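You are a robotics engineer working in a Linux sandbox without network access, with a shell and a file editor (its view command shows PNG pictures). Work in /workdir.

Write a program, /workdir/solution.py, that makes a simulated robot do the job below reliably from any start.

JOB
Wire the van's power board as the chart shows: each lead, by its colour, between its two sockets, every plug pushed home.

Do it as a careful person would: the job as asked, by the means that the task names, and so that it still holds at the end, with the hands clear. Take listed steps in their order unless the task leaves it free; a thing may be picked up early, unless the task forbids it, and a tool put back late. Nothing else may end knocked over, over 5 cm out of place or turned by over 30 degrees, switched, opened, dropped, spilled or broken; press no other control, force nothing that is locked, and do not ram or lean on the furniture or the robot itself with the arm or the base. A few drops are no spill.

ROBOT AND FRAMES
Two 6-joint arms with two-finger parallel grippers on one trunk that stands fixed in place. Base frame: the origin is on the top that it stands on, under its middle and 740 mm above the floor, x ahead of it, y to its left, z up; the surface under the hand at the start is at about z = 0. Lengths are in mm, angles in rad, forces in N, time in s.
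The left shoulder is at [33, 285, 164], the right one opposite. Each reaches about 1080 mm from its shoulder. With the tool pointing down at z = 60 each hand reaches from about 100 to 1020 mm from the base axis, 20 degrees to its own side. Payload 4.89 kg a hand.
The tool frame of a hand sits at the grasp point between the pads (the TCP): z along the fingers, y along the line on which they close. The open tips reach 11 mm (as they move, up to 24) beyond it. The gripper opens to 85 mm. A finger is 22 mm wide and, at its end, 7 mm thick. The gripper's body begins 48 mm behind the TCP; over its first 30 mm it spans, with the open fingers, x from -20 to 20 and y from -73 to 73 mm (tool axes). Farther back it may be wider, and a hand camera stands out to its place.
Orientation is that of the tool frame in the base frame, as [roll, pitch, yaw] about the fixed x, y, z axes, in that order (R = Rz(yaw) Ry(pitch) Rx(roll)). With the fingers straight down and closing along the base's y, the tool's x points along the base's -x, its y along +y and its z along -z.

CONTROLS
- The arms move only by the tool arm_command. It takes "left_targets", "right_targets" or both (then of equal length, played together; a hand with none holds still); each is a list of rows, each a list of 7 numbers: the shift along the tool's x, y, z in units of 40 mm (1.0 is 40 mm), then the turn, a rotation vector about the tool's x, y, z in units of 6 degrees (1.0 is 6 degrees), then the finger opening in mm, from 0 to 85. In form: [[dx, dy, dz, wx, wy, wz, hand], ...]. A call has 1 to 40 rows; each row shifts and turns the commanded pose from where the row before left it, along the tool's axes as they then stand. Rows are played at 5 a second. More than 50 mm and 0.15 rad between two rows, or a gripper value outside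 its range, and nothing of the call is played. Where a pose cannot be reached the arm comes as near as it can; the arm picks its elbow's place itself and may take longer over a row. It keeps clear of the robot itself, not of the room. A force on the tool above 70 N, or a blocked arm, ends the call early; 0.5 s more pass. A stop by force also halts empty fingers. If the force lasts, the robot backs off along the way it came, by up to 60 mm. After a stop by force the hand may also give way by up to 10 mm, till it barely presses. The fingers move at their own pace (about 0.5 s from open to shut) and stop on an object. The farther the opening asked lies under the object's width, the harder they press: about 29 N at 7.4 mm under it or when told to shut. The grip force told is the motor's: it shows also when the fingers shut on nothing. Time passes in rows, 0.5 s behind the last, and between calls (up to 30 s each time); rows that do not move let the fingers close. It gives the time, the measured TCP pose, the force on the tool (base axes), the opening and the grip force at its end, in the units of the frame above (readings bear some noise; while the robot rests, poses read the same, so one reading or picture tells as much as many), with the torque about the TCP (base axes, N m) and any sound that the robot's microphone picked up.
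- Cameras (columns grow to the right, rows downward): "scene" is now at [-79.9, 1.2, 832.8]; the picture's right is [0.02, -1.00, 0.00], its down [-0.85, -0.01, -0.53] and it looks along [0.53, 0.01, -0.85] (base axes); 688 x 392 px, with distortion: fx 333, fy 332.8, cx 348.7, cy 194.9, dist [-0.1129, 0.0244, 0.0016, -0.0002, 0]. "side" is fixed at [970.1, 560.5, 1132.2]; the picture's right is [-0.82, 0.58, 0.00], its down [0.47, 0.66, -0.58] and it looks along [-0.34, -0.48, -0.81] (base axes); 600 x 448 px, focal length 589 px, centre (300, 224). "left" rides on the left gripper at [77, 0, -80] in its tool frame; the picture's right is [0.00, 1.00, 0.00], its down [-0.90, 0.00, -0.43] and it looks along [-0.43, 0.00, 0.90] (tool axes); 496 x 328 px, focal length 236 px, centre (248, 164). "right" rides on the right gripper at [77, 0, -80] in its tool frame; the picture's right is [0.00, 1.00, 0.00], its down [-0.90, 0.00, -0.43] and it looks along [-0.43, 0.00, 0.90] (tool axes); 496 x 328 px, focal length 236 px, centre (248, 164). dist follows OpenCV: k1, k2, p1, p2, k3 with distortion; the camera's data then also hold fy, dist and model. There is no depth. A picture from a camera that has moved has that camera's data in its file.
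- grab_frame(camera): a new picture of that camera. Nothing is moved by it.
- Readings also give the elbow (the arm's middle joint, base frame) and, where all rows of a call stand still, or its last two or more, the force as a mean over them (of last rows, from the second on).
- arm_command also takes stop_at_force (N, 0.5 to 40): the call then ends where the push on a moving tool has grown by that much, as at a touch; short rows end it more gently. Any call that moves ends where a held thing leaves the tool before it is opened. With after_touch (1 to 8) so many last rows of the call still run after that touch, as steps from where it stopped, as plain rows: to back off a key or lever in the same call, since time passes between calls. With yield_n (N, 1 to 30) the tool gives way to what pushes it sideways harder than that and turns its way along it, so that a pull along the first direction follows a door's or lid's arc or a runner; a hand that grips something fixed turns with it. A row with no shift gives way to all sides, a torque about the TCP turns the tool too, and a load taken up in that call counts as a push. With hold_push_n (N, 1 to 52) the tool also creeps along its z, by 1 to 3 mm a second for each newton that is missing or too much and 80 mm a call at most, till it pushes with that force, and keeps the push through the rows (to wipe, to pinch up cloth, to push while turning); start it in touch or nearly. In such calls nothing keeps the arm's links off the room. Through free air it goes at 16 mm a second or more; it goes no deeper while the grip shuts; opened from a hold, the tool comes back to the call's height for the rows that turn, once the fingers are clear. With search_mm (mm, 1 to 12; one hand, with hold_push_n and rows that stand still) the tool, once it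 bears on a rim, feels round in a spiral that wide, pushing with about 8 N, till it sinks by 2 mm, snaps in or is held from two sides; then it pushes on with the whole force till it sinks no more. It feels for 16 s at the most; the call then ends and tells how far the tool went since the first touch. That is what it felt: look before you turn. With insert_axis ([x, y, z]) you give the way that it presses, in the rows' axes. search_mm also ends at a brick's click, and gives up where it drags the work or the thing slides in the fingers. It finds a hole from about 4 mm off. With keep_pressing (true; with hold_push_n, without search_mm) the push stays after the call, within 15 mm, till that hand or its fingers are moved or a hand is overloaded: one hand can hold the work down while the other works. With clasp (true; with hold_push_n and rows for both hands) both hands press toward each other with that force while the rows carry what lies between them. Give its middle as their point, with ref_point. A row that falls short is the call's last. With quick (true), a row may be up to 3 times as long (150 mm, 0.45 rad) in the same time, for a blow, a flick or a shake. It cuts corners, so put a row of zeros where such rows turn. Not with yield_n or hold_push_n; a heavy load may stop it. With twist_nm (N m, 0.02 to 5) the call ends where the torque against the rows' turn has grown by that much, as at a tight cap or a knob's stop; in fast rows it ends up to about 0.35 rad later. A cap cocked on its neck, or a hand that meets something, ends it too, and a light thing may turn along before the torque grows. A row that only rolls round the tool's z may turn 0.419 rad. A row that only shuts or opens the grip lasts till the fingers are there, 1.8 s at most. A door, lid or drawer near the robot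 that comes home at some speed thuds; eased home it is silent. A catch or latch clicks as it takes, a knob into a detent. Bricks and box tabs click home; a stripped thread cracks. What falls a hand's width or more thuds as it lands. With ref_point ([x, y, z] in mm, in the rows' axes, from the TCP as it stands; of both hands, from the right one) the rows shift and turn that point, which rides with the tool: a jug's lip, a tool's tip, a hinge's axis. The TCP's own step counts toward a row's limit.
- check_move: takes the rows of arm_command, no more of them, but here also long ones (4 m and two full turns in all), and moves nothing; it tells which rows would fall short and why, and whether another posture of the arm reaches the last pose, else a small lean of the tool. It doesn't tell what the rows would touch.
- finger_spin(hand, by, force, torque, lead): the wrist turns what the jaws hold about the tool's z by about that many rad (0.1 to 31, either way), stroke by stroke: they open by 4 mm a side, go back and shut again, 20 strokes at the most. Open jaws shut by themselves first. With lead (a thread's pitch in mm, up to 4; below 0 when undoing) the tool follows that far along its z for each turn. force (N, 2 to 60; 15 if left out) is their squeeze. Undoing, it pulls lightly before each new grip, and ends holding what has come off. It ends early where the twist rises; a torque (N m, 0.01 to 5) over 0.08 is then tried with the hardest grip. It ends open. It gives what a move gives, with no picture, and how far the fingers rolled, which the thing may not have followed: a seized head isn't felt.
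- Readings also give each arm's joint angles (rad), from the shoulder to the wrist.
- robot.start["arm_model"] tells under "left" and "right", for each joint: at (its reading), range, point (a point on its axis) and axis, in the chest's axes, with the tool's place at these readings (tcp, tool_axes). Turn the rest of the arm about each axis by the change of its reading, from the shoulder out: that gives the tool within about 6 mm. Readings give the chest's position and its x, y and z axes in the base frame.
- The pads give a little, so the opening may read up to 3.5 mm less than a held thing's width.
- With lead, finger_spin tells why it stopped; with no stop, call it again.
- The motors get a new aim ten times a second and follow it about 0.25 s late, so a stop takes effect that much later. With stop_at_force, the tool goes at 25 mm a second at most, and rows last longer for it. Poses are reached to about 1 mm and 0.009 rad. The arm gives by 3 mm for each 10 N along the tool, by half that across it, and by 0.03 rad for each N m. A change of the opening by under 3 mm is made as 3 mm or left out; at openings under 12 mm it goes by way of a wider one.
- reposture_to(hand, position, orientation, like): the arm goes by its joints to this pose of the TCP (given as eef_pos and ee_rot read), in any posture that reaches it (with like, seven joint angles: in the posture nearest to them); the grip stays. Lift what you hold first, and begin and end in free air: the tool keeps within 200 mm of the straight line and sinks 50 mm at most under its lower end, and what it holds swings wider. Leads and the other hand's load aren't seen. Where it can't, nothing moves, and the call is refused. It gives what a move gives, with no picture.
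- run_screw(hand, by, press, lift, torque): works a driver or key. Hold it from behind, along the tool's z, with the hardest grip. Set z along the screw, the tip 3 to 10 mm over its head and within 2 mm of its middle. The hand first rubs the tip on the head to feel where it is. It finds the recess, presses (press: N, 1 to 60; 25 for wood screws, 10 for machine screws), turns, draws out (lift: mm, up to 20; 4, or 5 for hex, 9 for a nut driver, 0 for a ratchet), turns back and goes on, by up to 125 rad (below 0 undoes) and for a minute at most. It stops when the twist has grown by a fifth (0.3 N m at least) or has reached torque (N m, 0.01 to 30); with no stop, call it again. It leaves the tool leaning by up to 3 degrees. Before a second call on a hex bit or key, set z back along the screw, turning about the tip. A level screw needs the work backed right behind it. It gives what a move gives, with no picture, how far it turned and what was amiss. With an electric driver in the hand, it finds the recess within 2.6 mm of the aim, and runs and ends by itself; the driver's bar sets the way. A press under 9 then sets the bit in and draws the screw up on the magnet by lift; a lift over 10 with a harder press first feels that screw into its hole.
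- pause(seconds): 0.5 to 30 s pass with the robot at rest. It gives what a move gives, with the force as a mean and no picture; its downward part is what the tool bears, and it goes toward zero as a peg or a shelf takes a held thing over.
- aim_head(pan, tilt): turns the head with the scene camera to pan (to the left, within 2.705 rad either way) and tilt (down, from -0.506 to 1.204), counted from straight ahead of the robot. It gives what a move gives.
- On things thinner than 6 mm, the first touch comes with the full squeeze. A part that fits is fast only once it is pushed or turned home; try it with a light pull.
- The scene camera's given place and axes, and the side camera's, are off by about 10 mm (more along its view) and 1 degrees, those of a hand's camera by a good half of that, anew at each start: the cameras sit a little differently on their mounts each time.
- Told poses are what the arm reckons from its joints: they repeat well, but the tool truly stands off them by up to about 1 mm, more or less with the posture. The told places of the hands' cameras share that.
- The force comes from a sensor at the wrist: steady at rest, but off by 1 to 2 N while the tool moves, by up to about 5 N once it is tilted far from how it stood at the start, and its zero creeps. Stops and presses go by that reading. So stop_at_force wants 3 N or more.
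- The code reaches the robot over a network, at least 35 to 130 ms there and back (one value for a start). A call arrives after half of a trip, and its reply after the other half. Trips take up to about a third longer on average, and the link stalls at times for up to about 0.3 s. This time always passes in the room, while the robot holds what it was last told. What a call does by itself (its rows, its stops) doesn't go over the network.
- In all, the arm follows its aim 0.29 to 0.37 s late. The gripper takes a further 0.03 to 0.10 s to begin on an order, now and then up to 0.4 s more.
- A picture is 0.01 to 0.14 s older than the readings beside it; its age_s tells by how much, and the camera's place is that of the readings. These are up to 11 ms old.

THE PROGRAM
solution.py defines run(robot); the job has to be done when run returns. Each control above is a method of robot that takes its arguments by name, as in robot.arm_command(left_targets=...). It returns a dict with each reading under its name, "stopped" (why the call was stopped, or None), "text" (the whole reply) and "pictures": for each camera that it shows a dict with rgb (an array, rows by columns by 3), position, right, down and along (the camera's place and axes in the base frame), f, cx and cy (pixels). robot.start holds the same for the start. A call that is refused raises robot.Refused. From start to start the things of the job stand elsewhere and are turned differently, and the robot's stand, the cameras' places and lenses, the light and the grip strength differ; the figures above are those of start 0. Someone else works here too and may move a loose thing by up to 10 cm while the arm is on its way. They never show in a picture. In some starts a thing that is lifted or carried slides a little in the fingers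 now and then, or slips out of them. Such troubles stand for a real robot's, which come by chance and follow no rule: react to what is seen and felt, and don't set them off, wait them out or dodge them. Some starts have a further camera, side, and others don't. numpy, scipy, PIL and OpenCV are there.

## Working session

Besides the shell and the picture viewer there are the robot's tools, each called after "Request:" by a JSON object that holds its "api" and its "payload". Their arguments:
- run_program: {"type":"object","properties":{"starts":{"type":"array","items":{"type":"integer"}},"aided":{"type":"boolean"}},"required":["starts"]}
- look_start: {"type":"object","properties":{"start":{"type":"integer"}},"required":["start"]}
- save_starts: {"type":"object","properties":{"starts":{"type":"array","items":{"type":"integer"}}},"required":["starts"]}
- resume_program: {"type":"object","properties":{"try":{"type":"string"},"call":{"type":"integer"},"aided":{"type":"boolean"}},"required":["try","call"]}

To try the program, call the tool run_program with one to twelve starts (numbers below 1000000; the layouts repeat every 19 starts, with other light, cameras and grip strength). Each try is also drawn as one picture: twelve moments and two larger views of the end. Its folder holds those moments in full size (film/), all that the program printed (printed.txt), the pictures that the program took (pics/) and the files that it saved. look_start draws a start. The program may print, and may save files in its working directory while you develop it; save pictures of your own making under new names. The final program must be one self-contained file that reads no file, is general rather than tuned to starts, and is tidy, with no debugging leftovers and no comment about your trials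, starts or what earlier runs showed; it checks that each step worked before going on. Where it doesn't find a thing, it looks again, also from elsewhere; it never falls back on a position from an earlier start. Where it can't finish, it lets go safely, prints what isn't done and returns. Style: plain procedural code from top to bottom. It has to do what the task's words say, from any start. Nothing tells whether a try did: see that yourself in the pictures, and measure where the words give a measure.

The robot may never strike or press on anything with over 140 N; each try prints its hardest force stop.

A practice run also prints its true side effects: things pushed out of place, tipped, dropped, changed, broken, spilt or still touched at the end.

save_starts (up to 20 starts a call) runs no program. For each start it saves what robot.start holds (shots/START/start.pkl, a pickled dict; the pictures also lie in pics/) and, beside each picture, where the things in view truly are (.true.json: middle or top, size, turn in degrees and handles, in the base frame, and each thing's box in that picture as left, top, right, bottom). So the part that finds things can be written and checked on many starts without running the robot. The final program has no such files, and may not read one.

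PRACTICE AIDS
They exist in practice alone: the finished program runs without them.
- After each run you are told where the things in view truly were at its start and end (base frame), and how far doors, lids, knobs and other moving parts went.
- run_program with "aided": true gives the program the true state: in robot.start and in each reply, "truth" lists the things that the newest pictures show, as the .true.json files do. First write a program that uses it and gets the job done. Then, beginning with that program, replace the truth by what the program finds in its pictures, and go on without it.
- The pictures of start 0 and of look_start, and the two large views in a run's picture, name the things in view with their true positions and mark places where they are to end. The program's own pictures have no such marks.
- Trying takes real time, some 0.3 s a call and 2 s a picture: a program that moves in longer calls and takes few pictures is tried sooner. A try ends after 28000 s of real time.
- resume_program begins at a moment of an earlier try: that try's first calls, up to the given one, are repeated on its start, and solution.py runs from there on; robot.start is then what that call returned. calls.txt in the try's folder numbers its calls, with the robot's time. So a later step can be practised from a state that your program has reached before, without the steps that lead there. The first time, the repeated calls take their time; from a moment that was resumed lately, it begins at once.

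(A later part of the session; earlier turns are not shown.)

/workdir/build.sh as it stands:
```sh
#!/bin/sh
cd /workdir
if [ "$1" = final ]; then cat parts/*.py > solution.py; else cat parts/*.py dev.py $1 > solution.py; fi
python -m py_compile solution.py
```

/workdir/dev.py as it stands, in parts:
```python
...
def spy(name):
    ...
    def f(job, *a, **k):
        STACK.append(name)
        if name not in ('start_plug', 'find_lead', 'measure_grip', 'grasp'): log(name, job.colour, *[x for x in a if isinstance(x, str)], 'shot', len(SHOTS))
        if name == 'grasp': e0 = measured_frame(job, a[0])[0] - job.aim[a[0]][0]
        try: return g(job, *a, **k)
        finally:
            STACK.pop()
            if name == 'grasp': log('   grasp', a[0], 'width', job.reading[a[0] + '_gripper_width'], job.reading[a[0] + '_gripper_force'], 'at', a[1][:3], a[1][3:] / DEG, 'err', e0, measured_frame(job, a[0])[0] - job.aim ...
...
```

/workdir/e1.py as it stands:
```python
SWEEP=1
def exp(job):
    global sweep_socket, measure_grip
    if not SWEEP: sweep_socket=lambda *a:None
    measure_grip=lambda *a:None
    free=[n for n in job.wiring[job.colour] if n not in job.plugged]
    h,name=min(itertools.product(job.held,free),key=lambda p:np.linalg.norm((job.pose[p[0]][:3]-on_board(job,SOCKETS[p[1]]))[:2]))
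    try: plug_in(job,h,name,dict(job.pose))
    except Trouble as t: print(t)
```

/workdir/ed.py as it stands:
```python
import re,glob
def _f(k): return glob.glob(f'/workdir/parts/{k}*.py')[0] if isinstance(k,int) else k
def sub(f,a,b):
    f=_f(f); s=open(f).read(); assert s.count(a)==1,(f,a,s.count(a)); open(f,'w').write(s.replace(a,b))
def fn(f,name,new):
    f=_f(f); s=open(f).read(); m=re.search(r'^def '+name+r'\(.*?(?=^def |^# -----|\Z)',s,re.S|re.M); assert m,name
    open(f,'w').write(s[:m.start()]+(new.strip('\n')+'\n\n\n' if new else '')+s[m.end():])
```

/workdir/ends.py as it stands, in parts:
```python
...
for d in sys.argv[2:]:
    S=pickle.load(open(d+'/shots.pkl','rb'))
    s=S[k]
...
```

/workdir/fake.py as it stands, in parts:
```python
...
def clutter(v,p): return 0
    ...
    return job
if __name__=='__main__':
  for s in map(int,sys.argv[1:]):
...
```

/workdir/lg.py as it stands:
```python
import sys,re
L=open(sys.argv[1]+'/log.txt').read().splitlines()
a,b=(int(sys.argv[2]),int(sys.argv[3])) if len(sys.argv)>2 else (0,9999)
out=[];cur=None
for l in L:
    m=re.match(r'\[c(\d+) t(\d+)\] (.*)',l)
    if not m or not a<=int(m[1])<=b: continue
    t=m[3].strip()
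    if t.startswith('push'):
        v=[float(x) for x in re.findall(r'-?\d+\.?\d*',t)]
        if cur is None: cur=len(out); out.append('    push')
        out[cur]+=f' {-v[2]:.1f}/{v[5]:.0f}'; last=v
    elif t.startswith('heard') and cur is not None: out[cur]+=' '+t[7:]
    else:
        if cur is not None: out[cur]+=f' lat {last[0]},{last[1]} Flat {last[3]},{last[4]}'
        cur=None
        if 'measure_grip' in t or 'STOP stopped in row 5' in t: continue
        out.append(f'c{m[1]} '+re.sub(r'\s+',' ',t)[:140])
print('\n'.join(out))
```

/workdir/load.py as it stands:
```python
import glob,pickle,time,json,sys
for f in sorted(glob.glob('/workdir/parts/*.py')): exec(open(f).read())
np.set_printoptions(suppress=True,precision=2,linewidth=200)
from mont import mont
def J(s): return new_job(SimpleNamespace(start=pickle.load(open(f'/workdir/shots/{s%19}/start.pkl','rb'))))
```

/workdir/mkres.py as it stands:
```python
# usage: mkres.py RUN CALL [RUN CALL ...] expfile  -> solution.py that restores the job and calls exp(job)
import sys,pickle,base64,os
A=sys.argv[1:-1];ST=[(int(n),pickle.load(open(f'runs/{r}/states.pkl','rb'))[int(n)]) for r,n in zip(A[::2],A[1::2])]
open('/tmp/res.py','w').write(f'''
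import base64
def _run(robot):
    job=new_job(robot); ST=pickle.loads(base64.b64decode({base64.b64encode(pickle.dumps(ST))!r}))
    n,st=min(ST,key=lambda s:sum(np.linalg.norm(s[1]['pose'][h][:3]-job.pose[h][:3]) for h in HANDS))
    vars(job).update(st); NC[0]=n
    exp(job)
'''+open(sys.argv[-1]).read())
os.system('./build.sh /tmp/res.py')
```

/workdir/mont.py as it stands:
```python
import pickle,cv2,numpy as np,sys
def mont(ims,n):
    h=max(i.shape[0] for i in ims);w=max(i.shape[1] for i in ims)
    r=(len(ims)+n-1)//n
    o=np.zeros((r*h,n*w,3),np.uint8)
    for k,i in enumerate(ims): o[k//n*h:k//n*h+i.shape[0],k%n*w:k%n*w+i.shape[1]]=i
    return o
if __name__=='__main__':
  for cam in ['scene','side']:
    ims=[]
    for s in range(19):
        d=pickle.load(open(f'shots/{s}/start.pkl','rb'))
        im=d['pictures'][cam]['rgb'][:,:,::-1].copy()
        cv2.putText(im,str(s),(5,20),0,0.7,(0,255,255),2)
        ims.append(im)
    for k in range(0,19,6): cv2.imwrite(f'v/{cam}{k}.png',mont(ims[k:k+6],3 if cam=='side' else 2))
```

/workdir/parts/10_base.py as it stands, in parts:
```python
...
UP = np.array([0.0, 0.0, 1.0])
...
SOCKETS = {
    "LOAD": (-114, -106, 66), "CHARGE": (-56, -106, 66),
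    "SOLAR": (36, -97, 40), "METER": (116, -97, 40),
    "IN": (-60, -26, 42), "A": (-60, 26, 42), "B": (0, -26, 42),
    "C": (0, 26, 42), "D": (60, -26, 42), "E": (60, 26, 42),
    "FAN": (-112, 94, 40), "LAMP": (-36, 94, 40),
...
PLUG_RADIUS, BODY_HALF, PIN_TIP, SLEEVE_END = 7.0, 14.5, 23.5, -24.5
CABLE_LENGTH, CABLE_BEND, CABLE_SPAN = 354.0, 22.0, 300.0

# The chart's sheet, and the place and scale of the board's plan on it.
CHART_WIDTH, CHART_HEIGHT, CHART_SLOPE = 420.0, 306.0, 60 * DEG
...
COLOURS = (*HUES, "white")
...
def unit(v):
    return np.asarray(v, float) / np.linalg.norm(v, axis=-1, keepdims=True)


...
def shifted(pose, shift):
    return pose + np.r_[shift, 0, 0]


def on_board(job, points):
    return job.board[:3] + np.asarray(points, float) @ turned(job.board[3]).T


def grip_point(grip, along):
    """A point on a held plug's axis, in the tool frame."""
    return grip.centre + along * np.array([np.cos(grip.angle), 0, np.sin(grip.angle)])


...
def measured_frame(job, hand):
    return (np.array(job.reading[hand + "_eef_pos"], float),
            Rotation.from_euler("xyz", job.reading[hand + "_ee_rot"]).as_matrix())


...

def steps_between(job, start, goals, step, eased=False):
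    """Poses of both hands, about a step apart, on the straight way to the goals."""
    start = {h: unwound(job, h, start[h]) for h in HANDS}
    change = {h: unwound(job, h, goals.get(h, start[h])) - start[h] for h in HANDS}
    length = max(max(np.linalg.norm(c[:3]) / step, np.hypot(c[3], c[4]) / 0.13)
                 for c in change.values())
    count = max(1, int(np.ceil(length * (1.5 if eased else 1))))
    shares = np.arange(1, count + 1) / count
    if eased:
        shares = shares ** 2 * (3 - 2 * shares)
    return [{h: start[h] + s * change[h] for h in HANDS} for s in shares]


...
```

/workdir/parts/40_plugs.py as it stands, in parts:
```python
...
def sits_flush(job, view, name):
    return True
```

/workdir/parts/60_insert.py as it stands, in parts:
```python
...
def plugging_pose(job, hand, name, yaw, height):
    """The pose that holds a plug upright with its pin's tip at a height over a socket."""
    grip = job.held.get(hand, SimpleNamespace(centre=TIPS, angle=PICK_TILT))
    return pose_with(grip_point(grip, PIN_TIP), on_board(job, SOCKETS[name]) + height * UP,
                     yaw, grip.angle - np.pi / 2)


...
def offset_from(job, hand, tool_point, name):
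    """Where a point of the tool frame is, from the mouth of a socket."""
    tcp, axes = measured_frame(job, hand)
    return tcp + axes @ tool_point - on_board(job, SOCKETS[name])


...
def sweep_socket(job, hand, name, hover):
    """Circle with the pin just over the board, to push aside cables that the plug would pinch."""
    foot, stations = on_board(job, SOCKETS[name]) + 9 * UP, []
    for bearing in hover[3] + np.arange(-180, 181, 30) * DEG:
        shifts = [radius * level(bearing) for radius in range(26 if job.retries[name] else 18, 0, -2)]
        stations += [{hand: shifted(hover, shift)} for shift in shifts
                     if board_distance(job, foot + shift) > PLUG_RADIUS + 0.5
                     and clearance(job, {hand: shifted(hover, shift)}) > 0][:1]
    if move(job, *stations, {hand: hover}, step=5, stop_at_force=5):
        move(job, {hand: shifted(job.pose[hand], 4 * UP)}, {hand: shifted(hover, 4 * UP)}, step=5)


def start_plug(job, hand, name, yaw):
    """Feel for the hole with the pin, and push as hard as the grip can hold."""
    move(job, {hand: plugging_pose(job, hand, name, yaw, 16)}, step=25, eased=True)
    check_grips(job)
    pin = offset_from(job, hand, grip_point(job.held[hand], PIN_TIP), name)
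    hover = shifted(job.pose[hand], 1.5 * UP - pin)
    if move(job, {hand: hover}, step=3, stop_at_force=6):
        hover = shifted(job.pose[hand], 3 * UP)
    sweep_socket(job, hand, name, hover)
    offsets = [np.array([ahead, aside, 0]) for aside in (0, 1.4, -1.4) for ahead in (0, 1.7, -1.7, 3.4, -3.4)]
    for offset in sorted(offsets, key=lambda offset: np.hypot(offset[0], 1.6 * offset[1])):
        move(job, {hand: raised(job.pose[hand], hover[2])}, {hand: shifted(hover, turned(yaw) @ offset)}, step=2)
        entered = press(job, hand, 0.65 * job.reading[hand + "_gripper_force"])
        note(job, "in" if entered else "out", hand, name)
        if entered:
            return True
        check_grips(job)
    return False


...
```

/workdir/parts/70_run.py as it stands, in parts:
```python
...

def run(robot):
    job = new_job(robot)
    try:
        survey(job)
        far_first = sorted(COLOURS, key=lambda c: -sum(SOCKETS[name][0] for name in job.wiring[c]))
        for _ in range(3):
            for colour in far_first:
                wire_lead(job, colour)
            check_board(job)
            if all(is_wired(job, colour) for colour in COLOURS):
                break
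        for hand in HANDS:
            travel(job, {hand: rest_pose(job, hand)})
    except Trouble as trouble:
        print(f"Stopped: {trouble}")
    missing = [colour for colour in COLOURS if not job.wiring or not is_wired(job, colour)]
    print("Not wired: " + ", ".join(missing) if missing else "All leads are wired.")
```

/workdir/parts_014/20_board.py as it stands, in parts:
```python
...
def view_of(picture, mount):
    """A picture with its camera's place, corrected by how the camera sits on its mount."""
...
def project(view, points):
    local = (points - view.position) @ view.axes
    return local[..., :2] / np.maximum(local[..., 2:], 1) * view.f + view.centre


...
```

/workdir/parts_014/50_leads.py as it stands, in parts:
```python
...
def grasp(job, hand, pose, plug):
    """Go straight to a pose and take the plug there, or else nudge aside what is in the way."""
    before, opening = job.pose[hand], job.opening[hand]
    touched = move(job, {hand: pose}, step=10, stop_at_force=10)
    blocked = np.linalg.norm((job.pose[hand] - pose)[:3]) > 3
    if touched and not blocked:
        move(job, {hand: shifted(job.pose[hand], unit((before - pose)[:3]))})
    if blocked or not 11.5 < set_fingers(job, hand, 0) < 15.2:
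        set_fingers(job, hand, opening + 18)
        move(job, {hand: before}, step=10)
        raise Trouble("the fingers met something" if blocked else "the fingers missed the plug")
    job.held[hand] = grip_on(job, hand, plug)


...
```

Request:
{"api": "resume_program", "payload": {"try": "014_start16", "call": 501, "aided": true}}

```text
start 16: the program ran to its end; ended at 1037 s after 21 calls; force stops 0; side effects: pw red lead a is still touched; picture: runs/023_start16/film.png
truly, at the start (base frame, mm): red lead middle [551.0, 282.0, 3.0]; red plug middle [554.0, 173.0, 7.0], turned -11.0 degrees; red plug middle [510.0, 181.0, 7.0], turned 170.0 degrees; yellow lead middle [241.0, 244.0, 3.0]; yellow plug middle [302.0, 153.0, 7.0], turned -158.0 degrees; yellow plug middle [261.0, 137.0, 7.0], turned 21.0 degrees; orange lead middle [524.0, -396.0, 3.0]; orange plug middle [601.0, -319.0, 7.0], turned 150.0 degrees; orange plug middle [563.0, -294.0, 7.0], turned -35.0 degrees; white lead middle [647.0, 330.0, 3.0]; white plug middle [630.0, 223.0, 7.0], turned -21.0 degrees; white plug middle [589.0, 238.0, 7.0], turned 161.0 degrees; green lead middle [359.0, -411.0, 3.0]; green plug middle [406.0, -313.0, 7.0], turned -14.0 degrees; green plug middle [363.0, -302.0, 7.0], turned 168.0 degrees; blue lead middle [501.0, -442.0, 4.0]
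truly, at the end (base frame, mm): red lead middle [478.0, -123.0, 222.0]; red plug middle [468.0, -170.0, 312.0], turned 21.0 degrees; red plug middle [429.0, -76.0, 57.0], turned -59.0 degrees; yellow lead middle [447.0, -163.0, 92.0]; yellow plug middle [525.0, -146.0, 55.0], turned 4.0 degrees; yellow plug middle [433.0, -156.0, 82.0], turned 81.0 degrees; orange lead middle [394.0, 19.0, 67.0]; orange plug middle [429.0, -24.0, 57.0], turned -142.0 degrees; orange plug middle [453.0, 44.0, 55.0], turned 55.0 degrees; white lead middle [404.0, -46.0, 75.0]; white plug middle [377.0, 44.0, 55.0], turned -61.0 degrees; white plug middle [489.0, -76.0, 57.0], turned 82.0 degrees; green lead middle [581.0, 13.0, 66.0]; green plug middle [605.0, 44.0, 55.0], turned 90.0 degrees; green plug middle [490.0, -23.0, 57.0], turned -54.0 degrees; blue lead middle [589.0, 4.0, 87.0]
```

```bash
cd /workdir && for r in runs/021* runs/022* runs/023*; do echo $r; python lg.py $r; done
cat > feet.py <<'E'
# feet.py 'glob' [cols]: close-ups of plug feet after release -> v/a.png
exec(open('load.py').read())
def feet(pats):
  for d in sorted(sum((glob.glob(p) for p in pats.split()),[])):
    for s in pickle.load(open(d+'/shots.pkl','rb')):
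        if not s['tag'].endswith('plug_in'): continue
        job=SimpleNamespace(**s['job']);v=view_of(s['pic'],job.mount[s['cam']]);job.reading=s['last']
        n=min(job.plugged,key=lambda n:np.linalg.norm(on_board(job,SOCKETS[n])-job.pose[s['cam']][:3]));P=on_board(job,SOCKETS[n])
        dz=[t['centre'][2]-SOCKETS[n][2]-15-(SOCKETS[n][2]>60) for t in s['truth'] or [] if 'plug' in t['name'] and np.linalg.norm((t['centre']-P)[:2])<8]
        yield d,s,job,v,n,P,dz
if __name__=='__main__' and sys.argv[0]=='feet.py':
    ims=[];cols=int(sys.argv[2]);k=min(5,1800/cols/56)
    for d,s,job,v,n,P,dz in feet(sys.argv[1]):
        c=project(v,P)
        im=cv2.resize(cv2.getRectSubPix(v.rgb[:,:,::-1].copy(),(56,50),(float(c[0]),float(c[1])+4)),None,fx=k,fy=k,interpolation=cv2.INTER_CUBIC)
        im=(255*(im[::-1,::-1]/255.)**.7).astype(np.uint8);cv2.putText(im,f"{d[6:8]}_{d[14:]} {n[:3]} {dz and int(dz[0])}",(2,11),0,.4,(0,255,255),1);ims.append(im)
    cv2.imwrite('v/a.png',mont(ims,cols))
E
python feet.py 'runs/01[89]* runs/02[0-3]*' 3
```

```text
runs/021_start3
c380 plug_in orange right A shot 0
c382 sweep_socket orange right A shot 0
    push -0.0/0 -0.0/2 -0.0/3 1.2/5 2.1/7 2.8/8 3.7/11 4.4/11 4.5/14 5.9/14 5.9/18 lat 0.0,0.0 Flat -1.4,-2.2
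c397 in [-1.9 -1.6 -8.2] F [7.7 5.8 4.6] w 13.4
c398 press_on_shoulder orange right A shot 0
    push 4.0/1 6.0/1 7.9/3 8.1/7 8.3/13 9.0/16 snap 9.5/21 9.3/20 lat -0.9,0.8 Flat -3.4,-0.9
c410 STOP stopped in row 2 (right hand): the held thing left the tool; the commanded pose ['f', 'press_on_shoulder']
    push 14.6/1 lat -1.8,-0.4 Flat -1.2,0.3
c415 END real 120
runs/022_start9
c262 plug_in yellow left SOLAR shot 0
c264 sweep_socket yellow left SOLAR shot 0
    push -0.0/0 -0.0/1 -0.0/3 1.1/5 1.5/7 1.9/8 2.7/11 3.4/12 snap 6.3/10 7.1/11 lat 0.0,0.0 Flat -0.4,1.6
c278 in [ 0.6 -0.4 -9.3] F [-3. 2.4 5.3] w 12.8
c281 END real 76
runs/023_start16
c501 plug_in red left IN shot 0
c503 sweep_socket red left IN shot 0
    push -0.0/1 -0.0/4 1.2/6 1.7/9 2.7/10 2.9/12 3.4/14 4.1/18 4.7/21 5.0/22 snap 8.7/16 8.8/20 lat 0.0,0.0 Flat -0.2,2.1
c519 in [-0.1 0. -9.3] F [-0.2 -0.5 8.5] w 13.9
c522 END real 102
```

View /workdir/v/a.png

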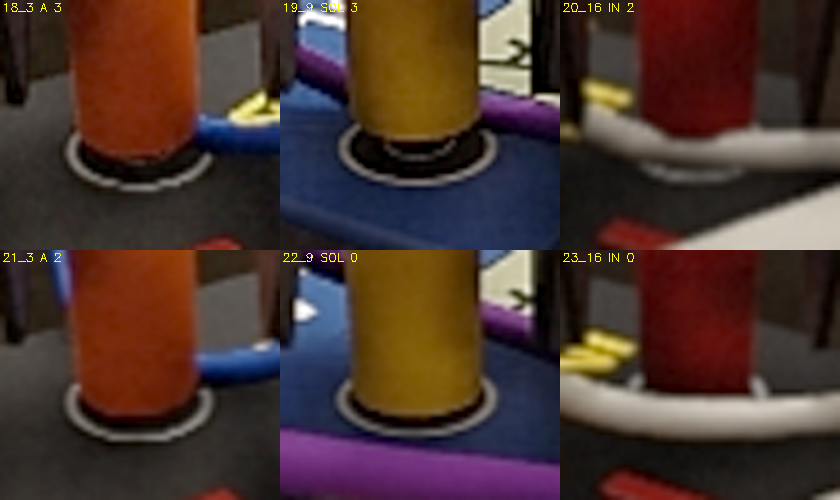

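```bash
cd /workdir
python - <<'E'
exec(open('ed.py').read())
sub(60,'range(26 if job.retries[name] else 18, 0, -2)','range(28, 0, -2)')
E
python mkres.py 014_start9 262 014_start3 380 014_start16 501 e1.py
```

```text
(no output)
```

Request:
{"api": "resume_program", "payload": {"try": "014_start3", "call": 380, "aided": true}}

```text
start 3: the program ran to its end; ended at 780 s after 35 calls; force stops 0; side effects: pw orange lead b is still touched; picture: runs/024_start3/film.png
truly, at the start (base frame, mm): red lead middle [547.0, 391.0, 3.0]; red plug middle [575.0, 286.0, 7.0], turned 3.0 degrees; red plug middle [531.0, 283.0, 7.0], turned -176.0 degrees; yellow lead middle [286.0, 409.0, 3.0]; yellow plug middle [355.0, 325.0, 7.0], turned -152.0 degrees; yellow plug middle [316.0, 304.0, 7.0], turned 27.0 degrees; orange lead middle [636.0, -316.0, 3.0]; orange plug middle [633.0, -208.0, 7.0], turned -166.0 degrees; orange plug middle [590.0, -218.0, 7.0], turned 12.0 degrees; white lead middle [623.0, 411.0, 3.0]; white plug middle [667.0, 311.0, 7.0], turned 11.0 degrees; white plug middle [623.0, 302.0, 7.0], turned -166.0 degrees; green lead middle [382.0, -300.0, 3.0]; green plug middle [435.0, -205.0, 7.0], turned -18.0 degrees; green plug middle [393.0, -192.0, 7.0], turned 164.0 degrees; blue lead middle [504.0, -330.0, 3.0]
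truly, at the end (base frame, mm): red lead middle [547.0, 391.0, 3.0]; red plug middle [575.0, 286.0, 7.0], turned 3.0 degrees; red plug middle [531.0, 283.0, 7.0], turned -176.0 degrees; yellow lead middle [453.0, -79.0, 86.0]; yellow plug middle [525.0, -47.0, 55.0], turned 4.0 degrees; yellow plug middle [432.0, -57.0, 82.0], turned 78.0 degrees; orange lead middle [441.0, 132.0, 227.0]; orange plug middle [428.0, 75.0, 58.0], turned -105.0 degrees; orange plug middle [471.0, 170.0, 311.0], turned 118.0 degrees; white lead middle [623.0, 411.0, 3.0]; white plug middle [667.0, 311.0, 7.0], turned 11.0 degrees; white plug middle [623.0, 302.0, 7.0], turned -166.0 degrees; green lead middle [524.0, 150.0, 74.0]; green plug middle [489.0, 76.0, 57.0], turned -120.0 degrees; green plug middle [605.0, 144.0, 55.0], turned 97.0 degrees; blue lead middle [490.0, 88.0, 75.0]
```

```bash
cd /workdir && python lg.py runs/024*; cat fake.py
```

```text
c380 plug_in orange right A shot 0
c382 sweep_socket orange right A shot 0
    push -0.0/0 -0.0/3 1.0/4 2.0/6 2.5/8 3.5/10 4.0/12 5.3/12 5.3/17 5.5/18 lat 0.0,0.0 Flat -1.4,-0.4
c397 in [-2. -1.7 -7.6] F [5.4 5.1 5.2] w 13.4
c398 press_on_shoulder orange right A shot 0
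    push 3.9/0 6.4/1 7.5/4 7.7/9 8.0/14 8.7/17 snap 9.9/21 9.9/21 9.7/18 lat -1.1,-0.2 Flat -1.7,0.7
c415 END real 131
# kinematic dry run of the planning with perfect perception
exec(open("load.py").read())
import traceback
class Fake:
    def __init__(s,start):
        s.start=start; s.r=dict(start); s.t=0; s.n=0
        s.f={h:(np.array(start[h+'_eef_pos']),Rotation.from_euler('xyz',start[h+'_ee_rot']).as_matrix()) for h in HANDS}
    def arm_command(s,**k):
        for h in HANDS:
            for row in k.get(h+'_targets',[]):
                p,R=s.f[h]; row=np.array(row)
                assert np.linalg.norm(row[:3])*40<=50 and np.linalg.norm(row[3:6])*6*DEG<=.15,row
                s.f[h]=(p+R@row[:3]*40,R@Rotation.from_rotvec(row[3:6]*6*DEG).as_matrix())
                s.r[h+'_gripper_width']=max(14,row[6])
            s.r[h+'_eef_pos']=s.f[h][0]; s.r[h+'_ee_rot']=Rotation.from_matrix(s.f[h][1]).as_euler('xyz')
        s.t+=.6+.2*max(len(k.get(h+'_targets',[])) for h in HANDS); s.n+=1
        s.r.update(stopped=None,text='heard: snap',time=s.t); return dict(s.r)
def look(job,h): return SimpleNamespace(position=job.pose[h][:3])
def note(*a): pass
def measure_grip(*a): pass
def lying_plugs(job,view,colour,middle,reach,least=0):
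    return [p for p in PL.get(colour,[]) if np.abs(p.centre-middle)[:2].max()<reach]
def hanging_plug(views,colour,middle,reach):
    if reach<10: return SimpleNamespace(centre=middle,axis=-UP)
    return SimpleNamespace(centre=middle+np.random.uniform(-12,12,3),axis=-UP)
def start_plug(job,hand,name,yaw):
    move(job,{hand:plugging_pose(job,hand,name,yaw,-8.5)}); INFO.append(f'{hand[0]}{name}{round(-SIDE[hand]*wrap(yaw-np.pi)/DEG)}'); job.snapped=True; return True
def clutter(v,p): return 0
def log(*a): pass
INFO=[];_play=play;MINC=[99]
def play(job,steps,hands,**k):
    c=min(clearance(job,p) for p in steps)
    if c<-1: INFO.append(f'CLR{c:.0f}:'+'>'.join(f'{f.name}:{f.lineno}' for f in traceback.extract_stack()[-4:-2]))
    return _play(job,steps,hands,**k)
CH={0:(274,19,-.03),1:(292,-14,.08),4:(306,-56,0),5:(282,-67,.1),6:(290,-18,.13),7:(301,18,-.06),8:(276,2,0),13:(287,-90,.11),14:(270,17,.05),16:(306,-135,.09)}
def setup(s):
    global PL
    T={}
    for t in json.load(open(glob.glob(f'shots/{s}/pics/*scene.true.json')[0]))['things']:
        if 'plug' in t['name']: T.setdefault(t['name'].split()[0],[]).append(t)
    y0=round((np.mean([t['centre'][1] for c in('red','yellow','white') for t in T.get(c,[])])+np.mean([t['centre'][1] for c in('green','orange') for t in T.get(c,[])]))/100)*50
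    PL={}
    for c,ts in T.items():
        for t in ts:
            a=level((t['yaw']+90)*DEG); a*=-np.sign(a[1]*(t['centre'][1]-y0))
            PL.setdefault(c,[]).append(SimpleNamespace(centre=np.array(t['centre']),axis=a,score=.7))
    for c,x,sd in(('purple',450,1),('blue',470,-1)):
        PL[c]=[SimpleNamespace(centre=np.array([x+d,y0+sd*250,7.]),axis=level(-sd*np.pi/2),score=.7) for d in(-22,22)]
    job=new_job(Fake(pickle.load(open(f'shots/{s}/start.pkl','rb'))))
    job.board=np.array([489,y0,0,0.]); job.chart=np.array(CH[s],float); job.chart_doubt=0
    job.wiring=dict(red=['LOAD','IN'],yellow=['SOLAR','CHARGE'],orange=['A','LAMP'],white=['B','FAN'],green=['C','PHONE'],blue=['D','PUMP'],purple=['E','METER'])
    return job
if __name__=='__main__':
  for s in map(int,sys.argv[1:]):
    job=setup(s); t0=time.time(); out=[]
    travel(job,{h:rest_pose(job,h) for h in HANDS})
    for c in ("purple","green","blue","yellow","orange", "white", "red"):
        job.colour=c;o=c[:2]+':'
        try:
            n=0
            while len(plugged_ends(job))<2:
                next_step(job);n+=1
                if n==1:o+=list(job.held)[0][0]+'%d'%round(list(job.held.values())[0].angle/DEG)
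        except Trouble as e:
            o+=' !!'+str(e)+'@'+'>'.join(f'{f.name}:{f.lineno}' for f in traceback.extract_tb(e.__traceback__)[2:-1]); job.held={}
            for n in job.wiring[c]: job.plugged[n]=c
        out.append(o+str(INFO).replace("'",''));INFO.clear()
    print(s,job.board[1],' '.join(out),'sim',int(job.robot.t),job.robot.n,'cpu',int(time.time()-t0),flush=True)
```

```bash
cd /workdir && python - <<'E'
exec(open('ed.py').read())
sub(60,'range(28, 0, -2)','range(30 if job.retries[name] else 22, 0, -2)')
sub(10,'CABLE_LENGTH, CABLE_BEND, CABLE_SPAN = 354.0, 22.0, 300.0\n','''CABLE_LENGTH, CABLE_BEND, CABLE_SPAN = 354.0, 22.0, 300.0
LOOP_REACH = 110.0  # how far to one side of its sockets a wired lead's slack comes down
''')
sub(70,'''def run(robot):''','''def wiring_order(job):
    """Far leads first, but none whose slack would come down on a socket that is still needed."""
    ends = {colour: np.array([SOCKETS[name] for name in names]) for colour, names in job.wiring.items()}
    waiting = sorted(COLOURS, key=lambda colour: -ends[colour][:, 0].sum())
    while waiting:
        needed, rooms = np.vstack([ends[colour] for colour in waiting]), []
        for a, b in (ends[colour] for colour in waiting):
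            tips = (a + b) / 2 + np.outer((LOOP_REACH, -LOOP_REACH), unit(np.cross(b - a, UP)))
            rooms.append(min(30, np.linalg.norm((tips[:, None] - needed)[..., :2], axis=2).min()))
        yield waiting.pop(np.argmax(rooms))


def run(robot):''')
sub(70,'''        far_first = sorted(COLOURS, key=lambda c: -sum(SOCKETS[name][0] for name in job.wiring[c]))
''','')
sub(70,'for colour in far_first:','for colour in wiring_order(job):')
sub('fake.py','for c in ("purple","green","blue","yellow","orange", "white", "red"):','for c in wiring_order(job):')
sub('fake.py','def clutter(v,p): return 0','def clutter(v,p): return 0\ndef sits_flush(*a): return True')
E
for s in 0 1 4 5 6 7 8 13 14 16; do python fake.py $s > /tmp/f$s.txt 2>&1 & done; wait; cat /tmp/f{0,1,4,5,6,7,8,13,14,16}.txt; nproc
```

```text
0 -50.0 pu:l60[lE60, rMETER60] gr:r60[rC60, lPHONE60] ye:l60[lSOLAR60, rCHARGE60] or:r60[rA60, lLAMP60] bl:r60[rD60, lPUMP60] wh:l60[rB60, lFAN60] re:l60[lIN60, rLOAD60] sim 474 193 cpu 104
1 -50.0 pu:l60[lE60, rMETER60] gr:r0[rC60, lPHONE60] ye:l60[lSOLAR60, rCHARGE60] or:r60[rA60, lLAMP60] bl:r60[rD60, lPUMP60] wh:l60[rB60, lFAN60] re:l60[lIN60, rLOAD60] sim 492 203 cpu 108
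4 50.0 pu:l60[lE60, rMETER60] gr:r30[rC60, lPHONE60] ye:l0[lSOLAR60, rCHARGE60] or:r0[rA60, lLAMP60] bl:r30[rD60, lPUMP60] wh:l60[rB60, lFAN60] re:l60[lIN60, rLOAD80] sim 538 231 cpu 111
5 50.0 pu:l60[lE60, rMETER60] gr:r30[rC60, lPHONE60] ye:l60[lSOLAR60, rCHARGE60] or:r0[rA60, lLAMP60] bl:r30[rD60, lPUMP60] wh:l60[rB60, lFAN60] re:l60[lIN60, rLOAD80] sim 523 222 cpu 110
6 50.0 pu:l60[lE60, rMETER60] gr:r30[rC60, lPHONE60] ye:l60[lSOLAR60, rCHARGE60] or:r60[rA60, lLAMP60] bl:r60[rD60, lPUMP60] wh:l60[rB60, lFAN60] re:l60[lIN60, rLOAD80] sim 495 203 cpu 109
7 -50.0 pu:l60[lE60, rMETER60] gr:r60[rC60, lPHONE60] ye:l60[lSOLAR60, rCHARGE60] or:r60[rA60, lLAMP60] bl:r60[rD60, lPUMP60] wh:l60[rB60, lFAN80] re:l60[lIN60, rLOAD60] sim 475 193 cpu 104
8 -100.0 pu:l60[lE60, rMETER60] gr:r60[rC60, lPHONE60] ye:l60[lSOLAR60, rCHARGE60] or:r60[rA60, lLAMP60] bl:r60[rD60, lPUMP60] wh:l60[rB60, lFAN60] re:l60[lIN60, rLOAD60] sim 474 194 cpu 105
13 -150.0 pu:l60[lE60, rMETER20] gr:r-20[rC60, lPHONE60] ye:l30[lSOLAR60, rCHARGE60] or:l225[rA60, lLAMP60] bl:r-20[rD60, lPUMP60] wh:l60[rB60, lFAN60] re:l60[lIN60, rLOAD80] sim 546 233 cpu 113
14 0.0 pu:l60[lE60, rMETER60] gr:r60[rC60, lPHONE60] ye:l60[lSOLAR60, rCHARGE60] or:r60[rA60, lLAMP60] bl:r60[rD60, lPUMP60] wh:l60[rB60, lFAN60] re:l60[lIN60, rLOAD60] sim 474 192 cpu 103
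16 -50.0 pu:l60[lE60, rMETER60] gr:r0[rC60, lPHONE60] ye:l0[lSOLAR60, rCHARGE60] or:r0[rA60, lLAMP60] bl:r0[rD60, lPUMP60] wh:l60[rB60, lFAN60] re:l60[lIN60, rLOAD80] sim 537 231 cpu 111
2
```

```bash
cd /workdir && python lg.py runs/014_start13 383 452 | cut -c1-170; python lg.py runs/014_start13 262 306 | grep -v push | cut -c1-170;  python lg.py runs/014_start17 250 275 | grep -v push | cut -c1-170; python lg.py runs/014_start6 308 330 | grep -v push | cut -c1-170
```

```text
c384 take_free_plug orange shot 66
c388 hangs [-13.9 6.4 20. ] [ -8.4 -35.6] [73.1 81. ]
c390 hangs [-0.5 0.5 -0.5] [ -8.6 -33.3] [71.2 80.2 74.8]
c394 grasp right width 62.4 0.1 at [474.7 107.3 229.3] [270. -21.] err [-3.7 -4.1 2.7] [-3. -4.2 3. ]
c394 !! orange lead: the fingers missed the plug
c395 take_free_plug orange shot 69
c399 hangs [-13. 16.6 17.8] [ -8.3 -34.8] [72.5 81.6]
c401 hangs [ 0. 0.4 -0.7] [ -8.3 -31.8] [71.5 81.3 78.6]
c405 grasp right width 62.4 0.1 at [476.1 117.4 227. ] [270. -21.] err [-2.2 -4.2 2.6] [-3.1 -3.6 2.6]
c405 !! orange lead: the fingers missed the plug
c406 take_free_plug orange shot 72
c410 hangs [-12.3 17.3 17. ] [ -7.9 -34.7] [73.3 81.4]
c412 hangs [-0. 0.6 -0.7] [ -7.9 -31.9] [72.6 81.2 79.4]
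c416 grasp right width 62.4 0.0 at [476.7 118.3 226.1] [270. -21.] err [-2.6 -4.1 2.9] [-3. -3.9 2.7]
c416 !! orange lead: the fingers missed the plug
c417 take_free_plug orange shot 75
c421 hangs [-10.8 17.5 16.5] [ -7.6 -34.3] [73.8 81.3]
c423 hangs [-0.1 0.3 -0.7] [ -7.5 -31.8] [73.1 80.7 79.3]
c427 grasp right width 62.0 0.1 at [478.1 118.2 225.7] [270. -21.] err [-2.9 -4.1 2.3] [-2.9 -4.1 2.3]
c427 !! orange lead: the fingers missed the plug
c428 take_free_plug orange shot 78
c432 hangs [-10.2 17.6 16.1] [ -7.3 -34.4] [73. 81.2]
c434 hangs [-0. 0.2 -0.8] [ -7.2 -31.7] [72.5 80.9 79.5]
c438 grasp right width 62.8 0.0 at [478.8 118.2 225.2] [270. -21.] err [-2.9 -4.5 2.3] [-3. -4.1 2.6]
c438 !! orange lead: the fingers missed the plug
c439 take_free_plug orange shot 81
c443 hangs [-10.2 17.7 16. ] [ -7.3 -34.7] [73.3 80.8]
c445 hangs [-0.2 0.4 -0.6] [ -7.1 -32.4] [72.4 80.9 78.9]
c447 grasp right width 13.2 32.8 at [478.7 118.5 225.2] [270. -21.] err [-3. -4.4 1.6] [-3.1 -4.2 2.1]
c448 let_hang orange right shot 84
c452 take_free_plug orange shot 84
c264 pick_up yellow shot 45
c267 plugs [313.8 96.4] s0.78 c0.00 [356.4 107.3] s0.77 c0.00
c272 STOP stopped in row 3 (left hand): the force on the tool changed by as much as was as ['f', 'grasp']
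c274 grasp left width 42.0 0.1 at [313.9 96.1 6.5] [-75.7 30. ] err [-2.7 -0. -1.6] [ 0.1 -0.1 0. ]
c274 !! yellow lead: the fingers met something
c275 pick_up yellow shot 47
c277 plugs [313.6 96.5] s0.78 c0.00 [356.2 107.4] s0.77 c0.00
c283 grasp left width 14.0 32.8 at [356.3 107.1 6.5] [-75.9 30. ] err [-0.4 1.5 0.7] [0. 1.6 0.2]
c284 take_free_plug yellow shot 49
c291 hangs [12.4 -2.4 13. ] [1.2 3.8] [74.3 77.3]
c293 hangs [ 0.1 0.1 -0. ] [0.9 4.6] [74.1 77.2 78.1]
c295 grasp right width 13.2 32.3 at [501.6 98. 222.9] [270. -33.] err [-4.1 -3.6 3.7] [-3.6 -2.9 3.9]
c296 let_hang yellow left shot 52
c300 take_free_plug yellow shot 52
c304 !! yellow lead: the hanging plug was not found
c304 take_free_plug yellow shot 54
c252 pick_up yellow shot 45
c255 plugs [375.3 154.9] s0.78 c0.00 [332.7 166.2] s0.78 c0.00
c260 STOP stopped in row 3 (left hand): the force on the tool changed by as much as was as ['f', 'grasp']
c262 grasp left width 41.6 0.0 at [374.8 155.1 10.5] [-104.8 60. ] err [-1.1 2.7 -2.7] [-0.7 -0.1 -0.1]
c262 !! yellow lead: the fingers met something
c263 pick_up yellow shot 47
c265 plugs [374.5 154.7] s0.78 c0.00 [332. 166.1] s0.78 c0.00
c271 grasp left width 14.0 35.7 at [332.5 167.1 10.5] [-104.8 60. ] err [-0.2 -1.5 -0. ] [-0.5 -1.2 -0.2]
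c272 take_free_plug yellow shot 49
c310 plugs [ 642. -172.9] s0.79 c0.00 [ 598.1 -173.8] s0.78 c0.00
c315 STOP stopped in row 3 (right hand): the force on the tool changed by as much as was a ['f', 'grasp']
c317 grasp right width 42.4 0.0 at [ 642.3 -173.4 10.5] [91. 60.] err [-4.9 0. -4.3] [-0.4 -0.1 -0.4]
c317 !! orange lead: the fingers met something
c318 pick_up orange shot 53
c320 plugs [ 642. -173.] s0.79 c0.00 [ 598. -173.9] s0.78 c0.00
c326 grasp right width 14.0 41.7 at [ 642.5 -173.2 10.5] [91.3 60. ] err [-0.6 1.6 0.2] [-0.4 1.5 -0.3]
c327 take_free_plug orange shot 55
```

```bash
cd /workdir && python - <<'E'
exec(open('ed.py').read())
sub(10,'''def steps_between(job''','''def true_up(job, hand):
    """Reckon further moves from where a hand that rests in free air is measured to be."""
    job.aim[hand] = measured_frame(job, hand)[0], job.aim[hand][1]


def steps_between(job''')
sub(50,'''    before, opening = job.pose[hand], job.opening[hand]
''','''    before, opening = job.pose[hand], job.opening[hand]
    true_up(job, hand)
''')
sub(60,'''    pin = offset_from(job, hand, grip_point(job.held[hand], PIN_TIP), name)
    hover = shifted(job.pose[hand], 1.5 * UP - pin)
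''','''    true_up(job, hand)
    hover = plugging_pose(job, hand, name, yaw, 1.5)
''')
sub('dev.py',"'measure_grip', 'grasp')","'measure_grip', 'grasp', 'sweep_socket')")
E
./build.sh; cp -r parts parts_025
```

```text
(no output)
```

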